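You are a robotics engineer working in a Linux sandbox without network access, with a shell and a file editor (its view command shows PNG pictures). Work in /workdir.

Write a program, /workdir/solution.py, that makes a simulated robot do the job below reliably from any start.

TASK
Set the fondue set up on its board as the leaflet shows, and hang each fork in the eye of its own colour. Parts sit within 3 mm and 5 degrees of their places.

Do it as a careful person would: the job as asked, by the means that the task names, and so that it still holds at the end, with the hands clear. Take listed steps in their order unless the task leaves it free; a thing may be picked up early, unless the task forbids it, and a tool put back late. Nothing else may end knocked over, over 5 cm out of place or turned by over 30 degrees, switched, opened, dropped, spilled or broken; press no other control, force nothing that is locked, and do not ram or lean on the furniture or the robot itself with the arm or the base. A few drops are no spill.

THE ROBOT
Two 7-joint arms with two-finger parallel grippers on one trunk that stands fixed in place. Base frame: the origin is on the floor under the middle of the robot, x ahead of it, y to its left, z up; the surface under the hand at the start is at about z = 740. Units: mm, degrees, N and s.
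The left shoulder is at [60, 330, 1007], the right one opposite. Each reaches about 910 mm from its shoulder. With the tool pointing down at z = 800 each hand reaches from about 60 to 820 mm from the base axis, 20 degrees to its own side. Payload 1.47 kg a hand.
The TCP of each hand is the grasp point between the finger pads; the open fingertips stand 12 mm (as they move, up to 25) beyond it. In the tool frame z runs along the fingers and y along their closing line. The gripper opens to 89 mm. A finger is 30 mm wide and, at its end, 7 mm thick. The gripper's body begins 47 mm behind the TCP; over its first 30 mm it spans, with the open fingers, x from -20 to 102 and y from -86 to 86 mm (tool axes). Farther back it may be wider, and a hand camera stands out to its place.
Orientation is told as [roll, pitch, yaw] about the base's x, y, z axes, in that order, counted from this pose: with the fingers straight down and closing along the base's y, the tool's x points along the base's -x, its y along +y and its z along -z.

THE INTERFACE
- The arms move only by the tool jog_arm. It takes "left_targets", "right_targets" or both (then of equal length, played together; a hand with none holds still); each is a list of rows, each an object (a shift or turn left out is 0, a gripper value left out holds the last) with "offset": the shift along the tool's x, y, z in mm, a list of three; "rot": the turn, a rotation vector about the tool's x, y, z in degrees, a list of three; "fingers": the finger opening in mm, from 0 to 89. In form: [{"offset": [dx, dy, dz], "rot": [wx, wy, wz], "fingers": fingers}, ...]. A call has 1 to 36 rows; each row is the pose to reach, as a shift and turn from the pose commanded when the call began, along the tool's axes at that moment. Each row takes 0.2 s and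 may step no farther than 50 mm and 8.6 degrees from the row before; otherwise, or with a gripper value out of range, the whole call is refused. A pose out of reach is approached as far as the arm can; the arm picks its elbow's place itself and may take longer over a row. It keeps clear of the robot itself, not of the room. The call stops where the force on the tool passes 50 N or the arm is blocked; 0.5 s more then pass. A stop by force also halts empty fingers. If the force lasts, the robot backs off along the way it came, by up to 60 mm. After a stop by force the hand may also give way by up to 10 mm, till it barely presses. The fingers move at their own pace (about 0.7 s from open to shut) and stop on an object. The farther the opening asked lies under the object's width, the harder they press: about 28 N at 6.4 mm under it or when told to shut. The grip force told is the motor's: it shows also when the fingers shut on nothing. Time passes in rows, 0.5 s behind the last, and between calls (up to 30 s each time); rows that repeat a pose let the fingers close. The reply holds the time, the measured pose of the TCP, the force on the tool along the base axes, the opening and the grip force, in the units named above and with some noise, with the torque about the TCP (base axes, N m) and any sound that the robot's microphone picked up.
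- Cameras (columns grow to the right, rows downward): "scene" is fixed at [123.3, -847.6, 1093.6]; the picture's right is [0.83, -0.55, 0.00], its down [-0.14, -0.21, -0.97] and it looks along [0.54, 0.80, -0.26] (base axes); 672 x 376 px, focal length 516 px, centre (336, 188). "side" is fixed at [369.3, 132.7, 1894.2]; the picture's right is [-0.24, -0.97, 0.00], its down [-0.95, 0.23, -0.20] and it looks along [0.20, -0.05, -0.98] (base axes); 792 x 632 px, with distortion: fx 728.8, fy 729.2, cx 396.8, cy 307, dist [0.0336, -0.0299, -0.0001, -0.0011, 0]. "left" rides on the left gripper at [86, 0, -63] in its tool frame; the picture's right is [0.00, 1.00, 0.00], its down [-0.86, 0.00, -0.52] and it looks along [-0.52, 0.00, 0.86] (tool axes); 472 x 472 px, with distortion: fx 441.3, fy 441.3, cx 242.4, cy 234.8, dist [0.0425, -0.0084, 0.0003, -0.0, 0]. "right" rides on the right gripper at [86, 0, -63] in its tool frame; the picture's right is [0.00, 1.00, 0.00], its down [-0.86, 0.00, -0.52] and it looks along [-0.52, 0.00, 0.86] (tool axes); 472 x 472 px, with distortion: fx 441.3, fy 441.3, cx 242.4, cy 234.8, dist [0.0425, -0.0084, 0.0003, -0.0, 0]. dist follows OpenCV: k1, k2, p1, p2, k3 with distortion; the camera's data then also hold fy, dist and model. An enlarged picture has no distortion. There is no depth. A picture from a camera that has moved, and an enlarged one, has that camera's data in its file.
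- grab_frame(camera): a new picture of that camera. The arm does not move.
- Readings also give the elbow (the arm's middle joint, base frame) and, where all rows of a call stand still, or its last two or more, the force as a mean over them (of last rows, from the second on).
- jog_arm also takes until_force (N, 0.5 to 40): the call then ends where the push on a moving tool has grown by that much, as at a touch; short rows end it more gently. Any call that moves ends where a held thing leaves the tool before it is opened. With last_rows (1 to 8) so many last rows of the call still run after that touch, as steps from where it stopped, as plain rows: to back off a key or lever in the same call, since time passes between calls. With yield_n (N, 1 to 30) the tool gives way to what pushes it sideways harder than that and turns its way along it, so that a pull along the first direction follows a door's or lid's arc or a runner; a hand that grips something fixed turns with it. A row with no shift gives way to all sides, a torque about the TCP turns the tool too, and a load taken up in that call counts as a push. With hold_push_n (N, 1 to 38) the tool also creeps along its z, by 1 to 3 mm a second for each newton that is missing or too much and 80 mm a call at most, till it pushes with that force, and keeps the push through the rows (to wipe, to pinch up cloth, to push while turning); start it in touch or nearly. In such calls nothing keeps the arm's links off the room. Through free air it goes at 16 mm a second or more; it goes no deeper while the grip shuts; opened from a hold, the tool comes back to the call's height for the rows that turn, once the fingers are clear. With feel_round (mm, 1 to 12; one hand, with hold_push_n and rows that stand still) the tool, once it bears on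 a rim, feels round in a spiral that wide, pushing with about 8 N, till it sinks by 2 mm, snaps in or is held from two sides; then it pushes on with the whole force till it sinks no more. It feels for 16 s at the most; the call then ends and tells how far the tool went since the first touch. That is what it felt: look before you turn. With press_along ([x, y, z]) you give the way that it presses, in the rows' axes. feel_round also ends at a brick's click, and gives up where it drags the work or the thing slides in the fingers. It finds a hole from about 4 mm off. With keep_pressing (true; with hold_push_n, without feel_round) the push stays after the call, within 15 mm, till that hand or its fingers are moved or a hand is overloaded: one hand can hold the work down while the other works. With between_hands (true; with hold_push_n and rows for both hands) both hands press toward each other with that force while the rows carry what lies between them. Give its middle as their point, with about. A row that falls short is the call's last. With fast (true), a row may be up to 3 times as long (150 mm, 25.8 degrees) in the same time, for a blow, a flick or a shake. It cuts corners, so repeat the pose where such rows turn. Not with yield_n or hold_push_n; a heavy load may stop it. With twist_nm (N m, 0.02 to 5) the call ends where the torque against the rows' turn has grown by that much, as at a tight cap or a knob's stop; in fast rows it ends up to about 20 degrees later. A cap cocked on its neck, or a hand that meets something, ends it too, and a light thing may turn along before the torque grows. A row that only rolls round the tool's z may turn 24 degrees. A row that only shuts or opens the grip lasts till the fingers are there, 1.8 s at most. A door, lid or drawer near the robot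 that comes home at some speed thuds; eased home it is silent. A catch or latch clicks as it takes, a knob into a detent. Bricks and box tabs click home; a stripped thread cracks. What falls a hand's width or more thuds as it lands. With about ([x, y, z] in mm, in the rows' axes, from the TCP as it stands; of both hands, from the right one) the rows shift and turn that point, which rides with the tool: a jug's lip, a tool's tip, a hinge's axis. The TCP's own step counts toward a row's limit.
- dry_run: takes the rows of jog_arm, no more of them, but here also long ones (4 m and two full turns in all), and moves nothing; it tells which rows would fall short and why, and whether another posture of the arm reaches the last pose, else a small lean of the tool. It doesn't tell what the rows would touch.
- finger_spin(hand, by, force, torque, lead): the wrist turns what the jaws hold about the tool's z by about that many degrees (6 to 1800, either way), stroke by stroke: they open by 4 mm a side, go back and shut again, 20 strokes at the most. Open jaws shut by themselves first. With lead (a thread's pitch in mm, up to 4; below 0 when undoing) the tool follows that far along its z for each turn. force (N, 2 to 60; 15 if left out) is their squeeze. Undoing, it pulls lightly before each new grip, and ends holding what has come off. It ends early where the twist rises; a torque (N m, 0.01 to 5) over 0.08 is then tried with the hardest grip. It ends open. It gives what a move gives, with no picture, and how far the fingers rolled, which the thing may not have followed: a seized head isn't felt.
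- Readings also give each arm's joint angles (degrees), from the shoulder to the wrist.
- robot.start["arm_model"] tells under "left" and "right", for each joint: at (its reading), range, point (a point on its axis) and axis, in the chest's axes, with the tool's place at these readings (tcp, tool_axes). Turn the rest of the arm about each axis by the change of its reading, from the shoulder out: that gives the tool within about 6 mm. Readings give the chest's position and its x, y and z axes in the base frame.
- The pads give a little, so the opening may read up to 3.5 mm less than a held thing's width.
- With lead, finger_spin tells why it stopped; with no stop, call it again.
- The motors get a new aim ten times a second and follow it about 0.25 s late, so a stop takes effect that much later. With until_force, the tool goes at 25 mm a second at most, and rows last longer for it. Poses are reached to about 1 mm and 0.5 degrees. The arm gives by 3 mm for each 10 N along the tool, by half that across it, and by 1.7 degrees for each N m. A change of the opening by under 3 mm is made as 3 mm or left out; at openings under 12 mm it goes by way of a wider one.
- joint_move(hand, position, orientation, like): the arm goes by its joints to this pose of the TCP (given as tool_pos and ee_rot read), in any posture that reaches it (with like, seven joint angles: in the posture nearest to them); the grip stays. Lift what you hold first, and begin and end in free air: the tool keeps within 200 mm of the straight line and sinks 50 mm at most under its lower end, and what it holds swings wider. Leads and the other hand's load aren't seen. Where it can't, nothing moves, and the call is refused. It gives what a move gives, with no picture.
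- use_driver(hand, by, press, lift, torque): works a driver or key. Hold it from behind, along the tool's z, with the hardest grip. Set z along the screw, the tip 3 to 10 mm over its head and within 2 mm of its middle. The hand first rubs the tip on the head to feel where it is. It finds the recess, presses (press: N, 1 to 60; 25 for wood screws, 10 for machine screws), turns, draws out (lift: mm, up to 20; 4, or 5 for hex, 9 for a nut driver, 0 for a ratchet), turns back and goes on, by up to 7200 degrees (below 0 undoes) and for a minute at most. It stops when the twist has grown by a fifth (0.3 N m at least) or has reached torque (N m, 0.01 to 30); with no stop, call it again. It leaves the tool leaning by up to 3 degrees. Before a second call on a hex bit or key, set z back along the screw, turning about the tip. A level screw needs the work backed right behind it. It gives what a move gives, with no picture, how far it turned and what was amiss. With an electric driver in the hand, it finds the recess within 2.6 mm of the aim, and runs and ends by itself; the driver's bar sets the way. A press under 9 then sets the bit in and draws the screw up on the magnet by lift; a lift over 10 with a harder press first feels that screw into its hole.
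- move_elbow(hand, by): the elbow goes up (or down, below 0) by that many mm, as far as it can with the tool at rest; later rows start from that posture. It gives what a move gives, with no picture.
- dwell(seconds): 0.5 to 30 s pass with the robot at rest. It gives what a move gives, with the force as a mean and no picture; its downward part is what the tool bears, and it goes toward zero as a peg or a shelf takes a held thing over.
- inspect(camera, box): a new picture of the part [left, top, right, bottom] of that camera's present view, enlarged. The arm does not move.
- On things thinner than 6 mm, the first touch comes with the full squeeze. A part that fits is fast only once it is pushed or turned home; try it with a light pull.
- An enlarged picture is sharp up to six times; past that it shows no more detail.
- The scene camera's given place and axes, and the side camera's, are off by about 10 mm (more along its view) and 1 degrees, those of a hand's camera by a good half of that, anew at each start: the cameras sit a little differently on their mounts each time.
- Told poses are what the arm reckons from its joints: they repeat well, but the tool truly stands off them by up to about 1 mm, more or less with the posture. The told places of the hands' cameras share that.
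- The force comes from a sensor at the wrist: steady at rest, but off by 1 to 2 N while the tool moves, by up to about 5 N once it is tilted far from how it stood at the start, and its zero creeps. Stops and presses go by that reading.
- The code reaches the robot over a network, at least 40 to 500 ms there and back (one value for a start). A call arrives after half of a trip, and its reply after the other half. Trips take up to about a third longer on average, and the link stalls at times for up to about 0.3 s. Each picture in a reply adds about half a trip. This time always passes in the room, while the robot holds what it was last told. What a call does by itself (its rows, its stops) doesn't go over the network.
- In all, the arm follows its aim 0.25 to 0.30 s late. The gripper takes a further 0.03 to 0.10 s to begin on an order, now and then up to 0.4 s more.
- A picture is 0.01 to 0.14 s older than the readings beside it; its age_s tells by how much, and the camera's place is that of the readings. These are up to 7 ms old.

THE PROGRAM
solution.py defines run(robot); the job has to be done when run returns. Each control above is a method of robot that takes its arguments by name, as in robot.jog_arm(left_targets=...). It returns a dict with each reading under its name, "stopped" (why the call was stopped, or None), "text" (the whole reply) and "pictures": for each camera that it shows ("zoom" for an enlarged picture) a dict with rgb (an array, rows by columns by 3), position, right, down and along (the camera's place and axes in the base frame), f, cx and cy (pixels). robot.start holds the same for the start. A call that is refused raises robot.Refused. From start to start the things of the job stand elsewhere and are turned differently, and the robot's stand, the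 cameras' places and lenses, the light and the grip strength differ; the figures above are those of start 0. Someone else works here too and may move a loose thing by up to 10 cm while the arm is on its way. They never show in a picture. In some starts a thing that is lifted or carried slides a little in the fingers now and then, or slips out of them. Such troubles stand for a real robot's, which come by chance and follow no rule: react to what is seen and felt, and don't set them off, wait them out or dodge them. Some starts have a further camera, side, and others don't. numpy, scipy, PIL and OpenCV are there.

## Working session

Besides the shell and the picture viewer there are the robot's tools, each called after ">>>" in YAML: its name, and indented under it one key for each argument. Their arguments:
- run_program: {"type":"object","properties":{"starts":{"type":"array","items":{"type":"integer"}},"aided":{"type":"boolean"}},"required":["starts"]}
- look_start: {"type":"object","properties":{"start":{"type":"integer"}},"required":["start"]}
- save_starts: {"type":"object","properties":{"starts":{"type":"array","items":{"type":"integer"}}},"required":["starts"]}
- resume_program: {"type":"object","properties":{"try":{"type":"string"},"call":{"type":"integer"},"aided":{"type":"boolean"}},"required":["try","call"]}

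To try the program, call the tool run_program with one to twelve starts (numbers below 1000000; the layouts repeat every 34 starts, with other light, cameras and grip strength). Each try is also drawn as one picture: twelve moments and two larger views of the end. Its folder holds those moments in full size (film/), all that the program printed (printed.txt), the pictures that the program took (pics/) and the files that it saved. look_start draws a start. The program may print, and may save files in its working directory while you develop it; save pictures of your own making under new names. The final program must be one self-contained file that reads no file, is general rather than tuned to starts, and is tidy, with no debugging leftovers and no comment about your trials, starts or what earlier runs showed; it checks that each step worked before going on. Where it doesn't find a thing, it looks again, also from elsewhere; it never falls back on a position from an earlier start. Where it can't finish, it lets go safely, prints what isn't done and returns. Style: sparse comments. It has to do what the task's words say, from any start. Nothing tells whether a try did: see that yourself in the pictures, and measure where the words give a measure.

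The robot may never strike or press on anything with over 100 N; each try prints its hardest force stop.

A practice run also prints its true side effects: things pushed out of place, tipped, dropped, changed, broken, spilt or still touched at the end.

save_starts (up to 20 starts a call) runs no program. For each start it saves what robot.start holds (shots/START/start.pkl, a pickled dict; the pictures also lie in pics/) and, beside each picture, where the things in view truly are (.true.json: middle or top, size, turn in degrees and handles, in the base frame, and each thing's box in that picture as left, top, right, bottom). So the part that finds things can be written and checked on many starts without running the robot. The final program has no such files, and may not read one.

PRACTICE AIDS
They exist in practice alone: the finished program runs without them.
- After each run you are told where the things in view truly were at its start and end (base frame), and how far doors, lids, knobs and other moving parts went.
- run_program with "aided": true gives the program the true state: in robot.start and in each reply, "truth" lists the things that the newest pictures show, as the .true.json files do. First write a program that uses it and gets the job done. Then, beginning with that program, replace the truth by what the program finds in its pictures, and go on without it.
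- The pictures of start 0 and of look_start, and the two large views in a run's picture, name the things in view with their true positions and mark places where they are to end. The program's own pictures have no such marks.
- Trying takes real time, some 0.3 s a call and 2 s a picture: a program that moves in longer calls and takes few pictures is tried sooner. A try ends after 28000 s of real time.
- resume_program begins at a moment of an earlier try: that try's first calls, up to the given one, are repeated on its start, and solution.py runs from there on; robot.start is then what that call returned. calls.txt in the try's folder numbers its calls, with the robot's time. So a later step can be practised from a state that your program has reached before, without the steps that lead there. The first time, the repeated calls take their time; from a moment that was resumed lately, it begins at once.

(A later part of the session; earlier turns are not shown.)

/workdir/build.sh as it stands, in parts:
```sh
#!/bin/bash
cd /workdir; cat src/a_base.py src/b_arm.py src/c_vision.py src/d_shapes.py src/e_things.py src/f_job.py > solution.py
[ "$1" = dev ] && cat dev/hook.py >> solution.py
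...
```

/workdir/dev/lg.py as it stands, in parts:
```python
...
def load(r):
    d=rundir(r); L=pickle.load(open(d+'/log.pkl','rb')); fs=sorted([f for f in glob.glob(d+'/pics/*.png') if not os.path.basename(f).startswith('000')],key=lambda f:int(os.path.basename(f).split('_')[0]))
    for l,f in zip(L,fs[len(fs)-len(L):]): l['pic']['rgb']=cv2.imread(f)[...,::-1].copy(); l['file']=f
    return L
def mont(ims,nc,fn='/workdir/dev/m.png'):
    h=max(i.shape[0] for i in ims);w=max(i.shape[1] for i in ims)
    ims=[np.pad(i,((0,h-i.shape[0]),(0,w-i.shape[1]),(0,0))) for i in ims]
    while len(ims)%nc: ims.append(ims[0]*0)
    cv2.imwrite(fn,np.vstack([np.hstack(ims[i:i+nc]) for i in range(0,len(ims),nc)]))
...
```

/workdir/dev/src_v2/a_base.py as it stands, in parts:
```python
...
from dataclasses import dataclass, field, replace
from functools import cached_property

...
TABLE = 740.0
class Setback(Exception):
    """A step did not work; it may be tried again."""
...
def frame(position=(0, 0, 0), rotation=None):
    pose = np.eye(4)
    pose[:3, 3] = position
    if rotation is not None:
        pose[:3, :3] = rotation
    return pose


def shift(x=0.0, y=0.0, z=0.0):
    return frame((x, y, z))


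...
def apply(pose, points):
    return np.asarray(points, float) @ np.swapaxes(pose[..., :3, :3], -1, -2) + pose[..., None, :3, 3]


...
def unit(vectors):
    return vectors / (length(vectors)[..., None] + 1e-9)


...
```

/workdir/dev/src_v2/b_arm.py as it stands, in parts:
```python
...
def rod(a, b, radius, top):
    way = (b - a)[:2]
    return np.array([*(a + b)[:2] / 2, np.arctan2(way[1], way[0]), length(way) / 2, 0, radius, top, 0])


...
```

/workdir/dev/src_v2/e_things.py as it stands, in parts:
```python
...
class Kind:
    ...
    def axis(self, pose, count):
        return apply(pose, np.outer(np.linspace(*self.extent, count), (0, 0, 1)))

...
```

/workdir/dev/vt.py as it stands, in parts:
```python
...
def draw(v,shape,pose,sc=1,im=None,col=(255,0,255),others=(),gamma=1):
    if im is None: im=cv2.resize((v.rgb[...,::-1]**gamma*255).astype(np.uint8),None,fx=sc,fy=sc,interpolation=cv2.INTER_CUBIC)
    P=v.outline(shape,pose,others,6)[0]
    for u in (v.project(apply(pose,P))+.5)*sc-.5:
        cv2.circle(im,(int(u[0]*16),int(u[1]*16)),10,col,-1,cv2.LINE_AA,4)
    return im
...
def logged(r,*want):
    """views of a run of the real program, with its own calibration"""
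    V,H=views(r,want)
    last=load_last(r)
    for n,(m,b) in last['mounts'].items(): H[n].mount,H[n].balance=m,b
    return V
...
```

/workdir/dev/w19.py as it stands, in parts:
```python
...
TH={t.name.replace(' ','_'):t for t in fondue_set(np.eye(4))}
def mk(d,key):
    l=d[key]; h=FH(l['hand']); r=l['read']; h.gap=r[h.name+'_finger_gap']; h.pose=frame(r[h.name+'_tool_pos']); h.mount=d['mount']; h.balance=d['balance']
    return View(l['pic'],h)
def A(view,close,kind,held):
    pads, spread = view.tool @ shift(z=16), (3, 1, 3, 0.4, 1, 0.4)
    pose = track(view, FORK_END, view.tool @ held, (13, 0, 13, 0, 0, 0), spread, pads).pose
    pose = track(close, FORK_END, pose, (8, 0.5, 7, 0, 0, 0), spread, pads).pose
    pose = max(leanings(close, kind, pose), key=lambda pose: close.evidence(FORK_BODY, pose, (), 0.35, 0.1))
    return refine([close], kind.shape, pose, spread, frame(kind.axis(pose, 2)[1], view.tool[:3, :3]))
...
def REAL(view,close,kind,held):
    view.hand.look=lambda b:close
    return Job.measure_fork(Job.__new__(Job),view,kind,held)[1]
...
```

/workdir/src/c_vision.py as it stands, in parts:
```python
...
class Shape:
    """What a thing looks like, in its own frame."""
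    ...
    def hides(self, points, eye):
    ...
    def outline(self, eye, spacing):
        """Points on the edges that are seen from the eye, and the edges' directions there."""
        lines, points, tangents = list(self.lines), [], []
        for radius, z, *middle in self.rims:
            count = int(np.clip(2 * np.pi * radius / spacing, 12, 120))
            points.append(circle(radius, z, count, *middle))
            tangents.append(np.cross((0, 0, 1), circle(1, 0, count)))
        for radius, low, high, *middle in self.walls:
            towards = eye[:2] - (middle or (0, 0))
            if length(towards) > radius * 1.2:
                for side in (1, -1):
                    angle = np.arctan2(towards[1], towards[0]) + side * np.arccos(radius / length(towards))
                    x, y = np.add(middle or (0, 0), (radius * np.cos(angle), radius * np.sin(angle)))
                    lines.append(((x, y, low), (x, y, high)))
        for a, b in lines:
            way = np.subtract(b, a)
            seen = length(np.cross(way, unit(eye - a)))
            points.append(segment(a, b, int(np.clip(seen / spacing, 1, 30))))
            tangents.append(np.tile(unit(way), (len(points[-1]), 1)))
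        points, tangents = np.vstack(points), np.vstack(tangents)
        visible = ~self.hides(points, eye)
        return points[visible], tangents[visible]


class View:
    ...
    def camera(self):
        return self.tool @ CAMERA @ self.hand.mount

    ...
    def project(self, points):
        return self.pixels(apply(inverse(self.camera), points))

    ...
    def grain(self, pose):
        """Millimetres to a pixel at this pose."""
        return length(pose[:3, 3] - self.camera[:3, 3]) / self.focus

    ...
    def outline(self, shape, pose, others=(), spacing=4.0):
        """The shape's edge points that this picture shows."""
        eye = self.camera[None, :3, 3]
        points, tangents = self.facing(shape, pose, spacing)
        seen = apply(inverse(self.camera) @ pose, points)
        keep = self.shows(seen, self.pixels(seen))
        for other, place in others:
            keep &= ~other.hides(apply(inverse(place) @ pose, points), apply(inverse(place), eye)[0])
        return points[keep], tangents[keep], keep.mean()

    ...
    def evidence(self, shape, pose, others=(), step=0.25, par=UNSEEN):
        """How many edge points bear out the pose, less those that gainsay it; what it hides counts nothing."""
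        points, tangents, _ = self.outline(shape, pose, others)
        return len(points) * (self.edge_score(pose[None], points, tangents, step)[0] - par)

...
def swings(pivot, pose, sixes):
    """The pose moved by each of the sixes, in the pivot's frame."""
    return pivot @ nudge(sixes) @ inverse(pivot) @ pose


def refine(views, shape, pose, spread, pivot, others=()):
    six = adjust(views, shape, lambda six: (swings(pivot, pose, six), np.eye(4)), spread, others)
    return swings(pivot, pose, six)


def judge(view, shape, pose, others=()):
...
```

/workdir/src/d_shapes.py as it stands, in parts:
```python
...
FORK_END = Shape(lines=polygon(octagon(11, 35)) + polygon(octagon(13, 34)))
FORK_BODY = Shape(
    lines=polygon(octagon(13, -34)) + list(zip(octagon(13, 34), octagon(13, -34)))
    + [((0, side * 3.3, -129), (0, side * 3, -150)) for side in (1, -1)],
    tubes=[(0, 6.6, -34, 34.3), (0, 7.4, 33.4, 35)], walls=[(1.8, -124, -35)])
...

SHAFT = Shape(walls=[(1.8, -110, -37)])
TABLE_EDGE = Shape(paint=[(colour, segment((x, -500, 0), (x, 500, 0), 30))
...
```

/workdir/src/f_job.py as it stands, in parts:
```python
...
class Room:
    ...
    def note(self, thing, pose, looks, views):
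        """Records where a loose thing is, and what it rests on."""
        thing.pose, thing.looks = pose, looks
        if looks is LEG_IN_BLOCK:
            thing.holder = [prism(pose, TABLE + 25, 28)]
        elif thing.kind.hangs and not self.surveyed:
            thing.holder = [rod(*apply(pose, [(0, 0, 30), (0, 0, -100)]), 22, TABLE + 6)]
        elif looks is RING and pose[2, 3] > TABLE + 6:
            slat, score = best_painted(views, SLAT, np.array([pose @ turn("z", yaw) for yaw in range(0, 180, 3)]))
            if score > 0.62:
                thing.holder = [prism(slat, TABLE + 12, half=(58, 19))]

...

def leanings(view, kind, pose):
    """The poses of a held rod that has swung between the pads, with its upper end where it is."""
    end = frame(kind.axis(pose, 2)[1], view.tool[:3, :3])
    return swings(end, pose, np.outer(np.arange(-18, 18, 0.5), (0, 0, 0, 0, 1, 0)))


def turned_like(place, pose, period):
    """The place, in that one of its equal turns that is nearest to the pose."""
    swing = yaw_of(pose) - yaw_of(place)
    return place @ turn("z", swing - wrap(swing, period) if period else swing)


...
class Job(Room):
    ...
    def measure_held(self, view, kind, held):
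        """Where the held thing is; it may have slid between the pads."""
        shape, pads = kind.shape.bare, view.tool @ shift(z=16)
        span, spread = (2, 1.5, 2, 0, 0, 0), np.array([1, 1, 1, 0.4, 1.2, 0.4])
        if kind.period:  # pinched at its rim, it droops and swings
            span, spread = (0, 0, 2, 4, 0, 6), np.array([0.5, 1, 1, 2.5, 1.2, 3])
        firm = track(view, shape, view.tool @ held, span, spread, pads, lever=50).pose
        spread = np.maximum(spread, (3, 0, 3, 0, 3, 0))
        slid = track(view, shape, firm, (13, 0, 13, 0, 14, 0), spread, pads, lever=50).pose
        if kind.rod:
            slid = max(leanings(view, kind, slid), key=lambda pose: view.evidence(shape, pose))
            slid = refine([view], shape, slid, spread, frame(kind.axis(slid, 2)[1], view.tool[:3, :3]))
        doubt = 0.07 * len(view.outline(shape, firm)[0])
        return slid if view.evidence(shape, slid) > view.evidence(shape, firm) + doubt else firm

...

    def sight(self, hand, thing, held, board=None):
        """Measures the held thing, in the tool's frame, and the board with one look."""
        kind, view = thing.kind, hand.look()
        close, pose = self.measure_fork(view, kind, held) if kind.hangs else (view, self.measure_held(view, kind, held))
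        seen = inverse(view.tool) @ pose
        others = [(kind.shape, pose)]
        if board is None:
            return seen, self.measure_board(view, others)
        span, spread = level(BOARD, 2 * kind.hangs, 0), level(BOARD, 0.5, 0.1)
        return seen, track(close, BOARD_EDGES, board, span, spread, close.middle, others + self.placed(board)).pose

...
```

```bash
cd /workdir; python - <<'EOF'
p='src/f_job.py'; s=open(p).read()
old=s[s.index('def leanings('):s.index('def turned_like(')]
s=s.replace(old,'''def swung(view, kind, pose, merit):
    """The best fit of a held rod that has swung between the pads; the pose has its upper end about right."""
    end = frame(kind.axis(pose, 2)[1], view.tool[:3, :3])
    poses = swings(end, pose, np.outer(np.arange(-18, 18, 0.5), (0, 0, 0, 0, 1, 0)))
    return refine([view], kind.shape, max(poses, key=merit), (3, 1, 3, 0.4, 2, 0.4), end)


''')
s=s.replace('''            slid = max(leanings(view, kind, slid), key=lambda pose: view.evidence(shape, pose))
            slid = refine([view], shape, slid, spread, frame(kind.axis(slid, 2)[1], view.tool[:3, :3]))
''','''            slid = swung(view, kind, slid, lambda pose: view.evidence(shape, pose))
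''')
old=s[s.index('        pose = max(leanings(close'):s.index('    def sight(')]
s=s.replace(old,'''        ray, merit = unit(kind.axis(pose, 2)[1] - close.camera[:3, 3]), partial(close.evidence, FORK_BODY, step=0.35, par=0.1)
        fits = [swung(close, kind, shift(*depth * ray) @ pose, merit) for depth in range(-9, 10, 3)]
        return close, max(fits, key=lambda fit: close.evidence(kind.shape, fit) + merit(fit))

''')
open(p,'w').write(s)
p='src/a_base.py'; s=open(p).read()
s=s.replace('from functools import cached_property','from functools import cached_property, partial'); open(p,'w').write(s)
p='src/c_vision.py'; s=open(p).read()
s=s.replace('''        points, tangents = np.vstack(points), np.vstack(tangents)
        visible = ~self.hides(points, eye)''','''        points, tangents = np.vstack(points), np.vstack(tangents)
        visible = ~self.hides(points, eye)''')
s=s.replace("return points[keep], tangents[keep], keep.mean()","return points[keep], tangents[keep], keep.sum() / max(len(keep), 1)")
open(p,'w').write(s)
EOF
cd dev; export OMP_NUM_THREADS=1; cat > x7.py <<'EOF'
from w19 import *
ims=[]
for d in pickle.load(open('forks.pkl','rb')):
    if (d['r'],d['v']['call']) in (('45',602),('45',611),('52',560)):
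        v,z=mk(d,'v'),mk(d,'z'); k=TH[d['tag'].split()[1]].kind; held=d['v']['extra']['held']; P=REAL(v,z,k,held)
        ims+=[draw(v,k.shape,P),cv2.resize(draw(z,k.shape,P),(472,472))]
mont(ims[::2]+ims[1::2],3)
EOF
python x7.py & python w19.py REAL; wait
```

```text
45 494 hover yellow_fork err [ 0.27 -0.86  0.97] tilt 0.0/0.3 moved [-0.1 -0.1 -3.  -0.3 -0.   0.2] ev 87.6 n 159 cap 0.64
45 602 sight purple_fork no truth ev 14.1 n 30 cap 0.59 [-17.5  -0.2  -7.8   0.1   9.8  -0. ]
45 611 hover purple_fork no truth ev 19.3 n 43 cap 0.48 [ 0.8  0.5 -6.7  0.2 -1.4 -0.2]
45 617 hover purple_fork no truth ev 26.1 n 66 cap 0.48 [ 1.2  0.5 -6.6  0.2 -2.1 -0.1]
45 623 hover purple_fork no truth ev 26.5 n 81 cap 0.48 [ 1.4  0.5 -6.6  0.2 -2.4 -0. ]
49 374 sight white_fork err [ 1.35 -2.7  -0.25] tilt 0.0/0.2 moved [ 1.  -0.8  1.2 -0.4 -0.1 -0.2] ev 84.3 n 154 cap 0.60
52 560 sight red_fork err [0.59 0.12 3.58] tilt 0.0/0.1 moved [-0.1 -0.  -2.8  0.1 -0.   0. ] ev 55.7 n 75 cap 0.49
52 563 hover red_fork err [-0.04  0.78  3.63] tilt 0.0/0.1 moved [-0.   0.  -1.8 -0.  -0.   0. ] ev 49.4 n 75 cap 0.48
52 643 hover purple_fork no truth ev 43.4 n 53 cap 0.37 [ 0.3 -0.2  3.   0.3  0.3  0.1]
62 313 hover yellow_fork err [0.7  0.04 0.51] tilt 1.0/0.8 moved [ 0.9  0.1  4.1 -0.   0.8 -0.2] ev 98.9 n 154 cap 0.60
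62 367 sight red_fork err [0.5  0.39 0.03] tilt 3.0/3.5 moved [-1.9 -0.2 -0.9  0.   3.3 -0.1] ev 77.7 n 152 cap 0.58
66 412 hover red_fork err [0.89 0.88 0.66] tilt 8.0/8.0 moved [ 4.9  0.1  1.8  0.3 -8.1 -0.1] ev 55.2 n 116 cap 0.50
66 583 sight red_fork err [ 0.42 -1.3   0.7 ] tilt 2.0/2.0 moved [ 2.  -0.3  3.1  0.1  1.9 -0.3] ev 72.7 n 135 cap 0.62
66 586 hover red_fork err [ 0.44 -0.74  0.51] tilt 1.0/1.0 moved [ 1.1 -0.2  4.7 -0.   1.  -0.1] ev 82.0 n 136 cap 0.64
196 rms [0.71 0.78 0.77 0.28] mean [ 0.42  0.01  0.35 -0.18] 244s
[[ 45.98  62.     0.4 ]
 [ 49.41  92.1    0.48]
 [ 69.94 140.5    0.56]
 [ 94.73 156.     0.64]]
```

View /workdir/dev/m.png

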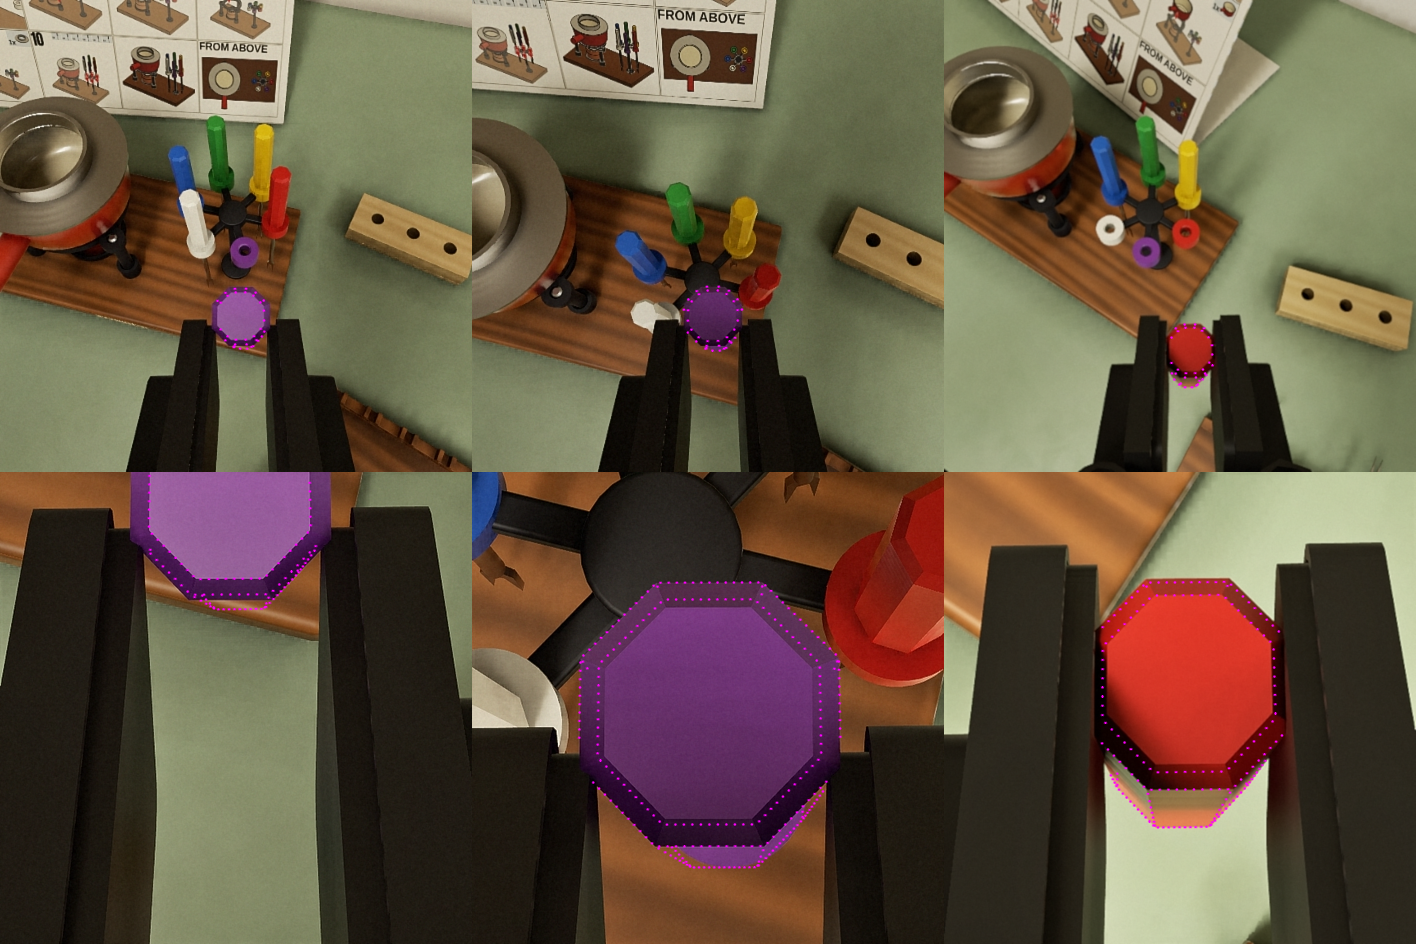

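```bash
cd /workdir; python - <<'EOF'
p='src/f_job.py'; s=open(p).read()
s=s.replace('''        return close, max(fits, key=lambda fit: close.evidence(kind.shape, fit) + merit(fit))
''','''        pose = max(fits, key=lambda fit: close.evidence(kind.shape, fit) + merit(fit))
        if merit(pose) < 32 or judge(close, FORK_END, pose).edges < 0.3:
            raise Setback("it cannot be made out between the pads")
        return close, pose
''')
s=s.replace('''            thing.holder = [rod(*apply(pose, [(0, 0, 30), (0, 0, -100)]), 22, TABLE + 6)]
''','''            thing.holder = [rod(*apply(pose, ends), radius, TABLE + top) for ends, radius, top in RACK_PARTS]
''')
open(p,'w').write(s)
p='src/d_shapes.py'; s=open(p).read()
s=s.replace('''SHAFT = Shape(''','''# The rack under one fork, as (ends, radius, height): its plate, the bar under the handle, the comb.
RACK_PARTS = [([(0, 0, 10), (0, 0, -90)], 22, 6), ([(0, 8, 1), (0, -8, 1)], 16, 14.5), ([(0, 16, -93), (0, -16, -93)], 6, 23)]
SHAFT = Shape(''')
open(p,'w').write(s)
EOF
for d in runs/01[2-8]*; do [ -f $d/out.txt ] && grep -H -A3 'SETBACK.*slip' $d/out.txt | grep -E 'SETBACK|examine' | sed -e 's/runs.//; s/.out.txt//' | cut -c1-150; done | awk '{$2="";print}' | head -70
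```

```text
014_start45:[230  SETBACK look leg_3 in transfer: slip
014_start46:[380  SETBACK sight white_fork in deliver: slip
014_start46-[388  SETBACK find white_fork in transfer: no hand can take it
014_start47:[69  SETBACK look burner_bowl in transfer: slip
014_start47:[204  SETBACK look leg_3 in transfer: slip
014_start51:[267  SETBACK look green_fork in transfer: slip
014_start51:[383  SETBACK hover red_fork in lower: it slipped out
016_start52:[523  SETBACK look red_fork in transfer: slip
016_start52-[537  examine red fork True 0.91 loose rel [ 219.9 -210.3 -159. ] lean 90.0 yaw 93.2 err[ 0.5 0.4 -0. ]
016_start53:[171  SETBACK look snuffer in transfer: slip
016_start53-[184  examine snuffer True 0.90 loose rel [424.5 22. -54. ] lean 0.0 yaw 88.0 err[0.3 0.4 0. ]
017_start58:[167  SETBACK look leg_2 in transfer: slip
017_start58-[184  examine leg 2 True 0.72 loose rel [211.2 220.4 -14. ] lean 90.0 yaw 0.8 err[ 3.9 -40.7 8. ]
017_start58-[184  SETBACK examine leg_2 in transfer: no hand can take it to its place
017_start61:[186  SETBACK look leg_3 in transfer: slip
017_start61-[199  examine leg 3 True 0.44 loose rel [309.2 180.8 -15. ] lean 0.0 yaw 94.3 err[-0. -0.3 0. ]
017_start61:[309  SETBACK look green_fork in transfer: slip
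017_start61-[323  examine green fork True 0.90 loose rel [ 317.8 -107.6 -159. ] lean 90.0 yaw 96.7 err[-0.1 -0.2 -0. ]
017_start61:[483  SETBACK look purple_fork in transfer: slip
017_start61-[498  examine purple fork True 0.79 loose rel [ 244.4 -41.5 -159. ] lean 90.0 yaw 95.2
018_start58:[69  SETBACK look burner_bowl in transfer: slip
018_start58-[83  examine burner bowl True 0.97 loose rel [ -25. -177.8 -20. ] lean 0.0 yaw 92.7 err[ 0. 0.2 -0. ]
018_start58:[152  SETBACK look snuffer in transfer: slip
018_start58-[166  examine snuffer True 0.89 loose rel [554.4 170.9 -54. ] lean 0.0 yaw 89.4 err[-0.4 -0.6 0. ]
018_start58:[177  SETBACK look snuffer in transfer: slip
018_start58-[197  examine snuffer False 0.45
018_start58-[212  examine snuffer False 0.42
018_start58-[223  examine snuffer True 0.64 loose rel [328.4 127.1 -31.7] lean 64.2 yaw 140.3 err[ 19.6 241. 33.3]
018_start63:[68  SETBACK look burner_bowl in transfer: slip
018_start63-[78  examine burner bowl True 0.70 loose rel [ 4.4 -4.5 -0. ] lean 0.0 yaw -0.0 err[115.4 62.6 20. ]
018_start64:[93  SETBACK look fuel_tin in transfer: slip
018_start64-[112  examine fuel tin True 1.00 loose rel [ 0.7 1.6 -4. ] lean 0.0 yaw -0.0 err[ 1.5 -0.8 -4. ]
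018_start64:[227  SETBACK look leg_2 in transfer: slip
018_start64-[240  examine leg 2 True 0.45 loose rel [393. 157.6 -15. ] lean 0.0 yaw 89.9 err[0.2 0.6 0. ]
018_start66:[110  SETBACK look burner_cover in transfer: slip
018_start66-[124  examine burner cover True 0.94 loose rel [ 286.9 -240.8 -46. ] lean 0.0 yaw 85.8 err[ 0.8 0.3 -0. ]
018_start66:[305  SETBACK look green_fork in transfer: slip
018_start66-[319  examine green fork True 0.77 loose rel [ 299.7 -189.1 -159. ] lean 90.0 yaw 78.7 err[-0.9 -1. -0. ]
```

```bash
cd /workdir/dev; export OMP_NUM_THREADS=1; cat > x8.py <<'EOF'
from w1 import *
V=logged('/workdir/runs/018_start58','find','examine')
for i,v in enumerate(V):
    T=[x for x in v.l['truth'] if x['name']=='burner snuffer']
    print(i,v.l['call'],v.tag,v.hand.name,T and (T[0]['centre'],T[0]['tilt'],T[0]['yaw'],T[0]['foot_top_z'],T[0].get('size'),v.project([T[0]['centre']]).round(),round(v.grain(frame(T[0]['centre'])),2)))
print(T or [x for v in V for x in v.l['truth'] if x['name']=='burner snuffer'][-1])
EOF
python x8.py
```

```text
0 75 find burner_bowl left ([777.0, -478.0, 752.0], 0, 157.0, [740.0, 764.0], [38.0, 38.0, 24.0], array([[ 581., -649.]]), np.float64(1.73))
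1 79 examine burner_bowl left ([777.0, -478.0, 752.0], 0, 157.0, [740.0, 764.0], [38.0, 38.0, 24.0], array([[   2., -247.]]), np.float64(1.86))
2 83 examine burner_bowl left ([777.0, -478.0, 752.0], 0, 157.0, [740.0, 764.0], [38.0, 38.0, 24.0], array([[978., -90.]]), np.float64(1.72))
3 158 find snuffer right ([766.0, -495.0, 752.0], 0, 120.0, [740.0, 764.0], [38.0, 38.0, 24.0], array([[265., 192.]]), np.float64(0.7))
4 162 examine snuffer right ([766.0, -495.0, 752.0], 0, 120.0, [740.0, 764.0], [38.0, 38.0, 24.0], array([[233., 195.]]), np.float64(0.55))
5 166 examine snuffer right ([766.0, -495.0, 752.0], 0, 120.0, [740.0, 764.0], [38.0, 38.0, 24.0], array([[234., 194.]]), np.float64(0.55))
6 183 find snuffer right ([700.0, -511.0, 753.0], 129, 97.0, [729.0, 776.0], [38.0, 38.0, 24.0], array([[281., 271.]]), np.float64(0.69))
7 186 find snuffer right ([700.0, -511.0, 753.0], 129, 97.0, [729.0, 776.0], [38.0, 38.0, 24.0], array([[281., 281.]]), np.float64(0.69))
8 189 find snuffer right ([700.0, -511.0, 753.0], 129, 97.0, [729.0, 776.0], [38.0, 38.0, 24.0], array([[270., 248.]]), np.float64(0.96))
9 193 examine snuffer right ([700.0, -511.0, 753.0], 129, 97.0, [729.0, 776.0], [38.0, 38.0, 24.0], array([[323., -47.]]), np.float64(0.99))
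10 197 examine snuffer right ([700.0, -511.0, 753.0], 129, 97.0, [729.0, 776.0], [38.0, 38.0, 24.0], array([[728., 333.]]), np.float64(0.75))
11 201 examine snuffer right ([700.0, -511.0, 753.0], 129, 97.0, [729.0, 776.0], [38.0, 38.0, 24.0], array([[269., 254.]]), np.float64(0.96))
12 204 examine snuffer right ([700.0, -511.0, 753.0], 129, 97.0, [729.0, 776.0], [38.0, 38.0, 24.0], array([[309.,  21.]]), np.float64(1.09))
13 208 examine snuffer right ([700.0, -511.0, 753.0], 129, 97.0, [729.0, 776.0], [38.0, 38.0, 24.0], array([[  77., -171.]]), np.float64(1.42))
14 212 examine snuffer right ([700.0, -511.0, 753.0], 129, 97.0, [729.0, 776.0], [38.0, 38.0, 24.0], array([[1185.,  357.]]), np.float64(1.15))
15 216 examine snuffer right ([700.0, -511.0, 753.0], 129, 97.0, [729.0, 776.0], [38.0, 38.0, 24.0], array([[322., 263.]]), np.float64(1.0))
16 219 examine snuffer right ([700.0, -511.0, 753.0], 129, 97.0, [729.0, 776.0], [38.0, 38.0, 24.0], array([[681., 270.]]), np.float64(0.76))
17 223 examine snuffer right ([700.0, -511.0, 753.0], 129, 97.0, [729.0, 776.0], [38.0, 38.0, 24.0], array([[612., 655.]]), np.float64(0.61))
18 228 find snuffer right ([700.0, -511.0, 753.0], 129, 97.0, [729.0, 776.0], [38.0, 38.0, 24.0], array([[441.,  86.]]), np.float64(0.79))
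19 232 examine snuffer right ([700.0, -511.0, 753.0], 129, 97.0, [729.0, 776.0], [38.0, 38.0, 24.0], array([[187.,  19.]]), np.float64(0.84))
20 236 examine snuffer right ([700.0, -511.0, 753.0], 129, 97.0, [729.0, 776.0], [38.0, 38.0, 24.0], array([[507., 160.]]), np.float64(0.73))
21 240 examine snuffer right ([700.0, -511.0, 753.0], 129, 97.0, [729.0, 776.0], [38.0, 38.0, 24.0], array([[592., 251.]]), np.float64(0.87))
22 244 examine snuffer right ([700.0, -511.0, 753.0], 129, 97.0, [729.0, 776.0], [38.0, 38.0, 24.0], array([[620.,  34.]]), np.float64(1.15))
23 248 examine snuffer right ([700.0, -511.0, 753.0], 129, 97.0, [729.0, 776.0], [38.0, 38.0, 24.0], array([[ 575., 1337.]]), np.float64(0.8))
24 261 find snuffer left ([700.0, -511.0, 753.0], 129, 97.0, [729.0, 776.0], [38.0, 38.0, 24.0], array([[633., -70.]]), np.float64(1.06))
25 265 examine snuffer left ([700.0, -511.0, 753.0], 129, 97.0, [729.0, 776.0], [38.0, 38.0, 24.0], array([[416., -58.]]), np.float64(1.25))
26 269 examine snuffer left ([700.0, -511.0, 753.0], 129, 97.0, [729.0, 776.0], [38.0, 38.0, 24.0], array([[922., 565.]]), np.float64(0.95))
27 274 find snuffer left ([700.0, -511.0, 753.0], 129, 97.0, [729.0, 776.0], [38.0, 38.0, 24.0], array([[ 583., -122.]]), np.float64(1.06))
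28 278 examine snuffer left ([700.0, -511.0, 753.0], 129, 97.0, [729.0, 776.0], [38.0, 38.0, 24.0], array([[ 226., -180.]]), np.float64(1.48))
29 282 examine snuffer left ([700.0, -511.0, 753.0], 129, 97.0, [729.0, 776.0], [38.0, 38.0, 24.0], array([[1047.,  192.]]), np.float64(1.24))
30 287 examine snuffer left ([700.0, -511.0, 753.0], 129, 97.0, [729.0, 776.0], [38.0, 38.0, 24.0], array([[723.,  69.]]), np.float64(1.13))
31 291 examine snuffer left ([700.0, -511.0, 753.0], 129, 97.0, [729.0, 776.0], [38.0, 38.0, 24.0], array([[521., -21.]]), np.float64(1.22))
32 295 examine snuffer left ([700.0, -511.0, 753.0], 129, 97.0, [729.0, 776.0], [38.0, 38.0, 24.0], array([[717., 116.]]), np.float64(1.13))
33 309 find snuffer left ([700.0, -511.0, 753.0], 129, 97.0, [729.0, 776.0], [38.0, 38.0, 24.0], array([[695., -87.]]), np.float64(1.13))
34 313 examine snuffer left ([700.0, -511.0, 753.0], 129, 97.0, [729.0, 776.0], [38.0, 38.0, 24.0], array([[414., -62.]]), np.float64(1.26))
35 317 examine snuffer left ([700.0, -511.0, 753.0], 129, 97.0, [729.0, 776.0], [38.0, 38.0, 24.0], array([[929., 566.]]), np.float64(0.95))
36 321 examine snuffer left ([700.0, -511.0, 753.0], 129, 97.0, [729.0, 776.0], [38.0, 38.0, 24.0], array([[726.,  72.]]), np.float64(1.13))
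37 325 examine snuffer left ([700.0, -511.0, 753.0], 129, 97.0, [729.0, 776.0], [38.0, 38.0, 24.0], array([[ 342., -118.]]), np.float64(0.95))
38 329 examine snuffer left ([700.0, -511.0, 753.0], 129, 97.0, [729.0, 776.0], [38.0, 38.0, 24.0], array([[691., 231.]]), np.float64(0.82))
39 334 examine snuffer left ([700.0, -511.0, 753.0], 129, 97.0, [729.0, 776.0], [38.0, 38.0, 24.0], array([[571.,  -9.]]), np.float64(1.33))
40 337 examine snuffer left ([700.0, -511.0, 753.0], 129, 97.0, [729.0, 776.0], [38.0, 38.0, 24.0], array([[ 209., -160.]]), np.float64(1.59))
41 341 examine snuffer left ([700.0, -511.0, 753.0], 129, 97.0, [729.0, 776.0], [38.0, 38.0, 24.0], array([[1014.,  195.]]), np.float64(1.36))
42 345 examine snuffer left ([700.0, -511.0, 753.0], 129, 97.0, [729.0, 776.0], [38.0, 38.0, 24.0], array([[592., 104.]]), np.float64(1.33))
43 348 examine snuffer left ([700.0, -511.0, 753.0], 129, 97.0, [729.0, 776.0], [38.0, 38.0, 24.0], array([[329., -73.]]), np.float64(0.88))
44 352 examine snuffer left ([700.0, -511.0, 753.0], 129, 97.0, [729.0, 776.0], [38.0, 38.0, 24.0], array([[571., 152.]]), np.float64(0.81))
45 356 find snuffer left ([700.0, -511.0, 753.0], 129, 97.0, [729.0, 776.0], [38.0, 38.0, 24.0], array([[ 351., -172.]]), np.float64(0.98))
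46 360 find snuffer left ([700.0, -511.0, 753.0], 129, 97.0, [729.0, 776.0], [38.0, 38.0, 24.0], array([[458.,  28.]]), np.float64(0.93))
47 364 examine snuffer left ([700.0, -511.0, 753.0], 129, 97.0, [729.0, 776.0], [38.0, 38.0, 24.0], array([[ 34., -22.]]), np.float64(0.85))
48 370 examine snuffer left ([700.0, -511.0, 753.0], 129, 97.0, [729.0, 776.0], [38.0, 38.0, 24.0], array([[458.,  53.]]), np.float64(0.87))
49 374 find snuffer left ([700.0, -511.0, 753.0], 129, 97.0, [729.0, 776.0], [38.0, 38.0, 24.0], array([[  92., -211.]]), np.float64(1.04))
50 377 examine snuffer left ([700.0, -511.0, 753.0], 129, 97.0, [729.0, 776.0], [38.0, 38.0, 24.0], array([[-11.,  34.]]), np.float64(0.83))
51 381 examine snuffer left ([700.0, -511.0, 753.0], 129, 97.0, [729.0, 776.0], [38.0, 38.0, 24.0], array([[266.,  -4.]]), np.float64(0.91))
[{'name': 'burner snuffer', 'centre': [700.0, -511.0, 753.0], 'size': [38.0, 38.0, 24.0], 'yaw': 97.0, 'tilt': 129, 'foot_top_z': [729.0, 776.0]}]
```

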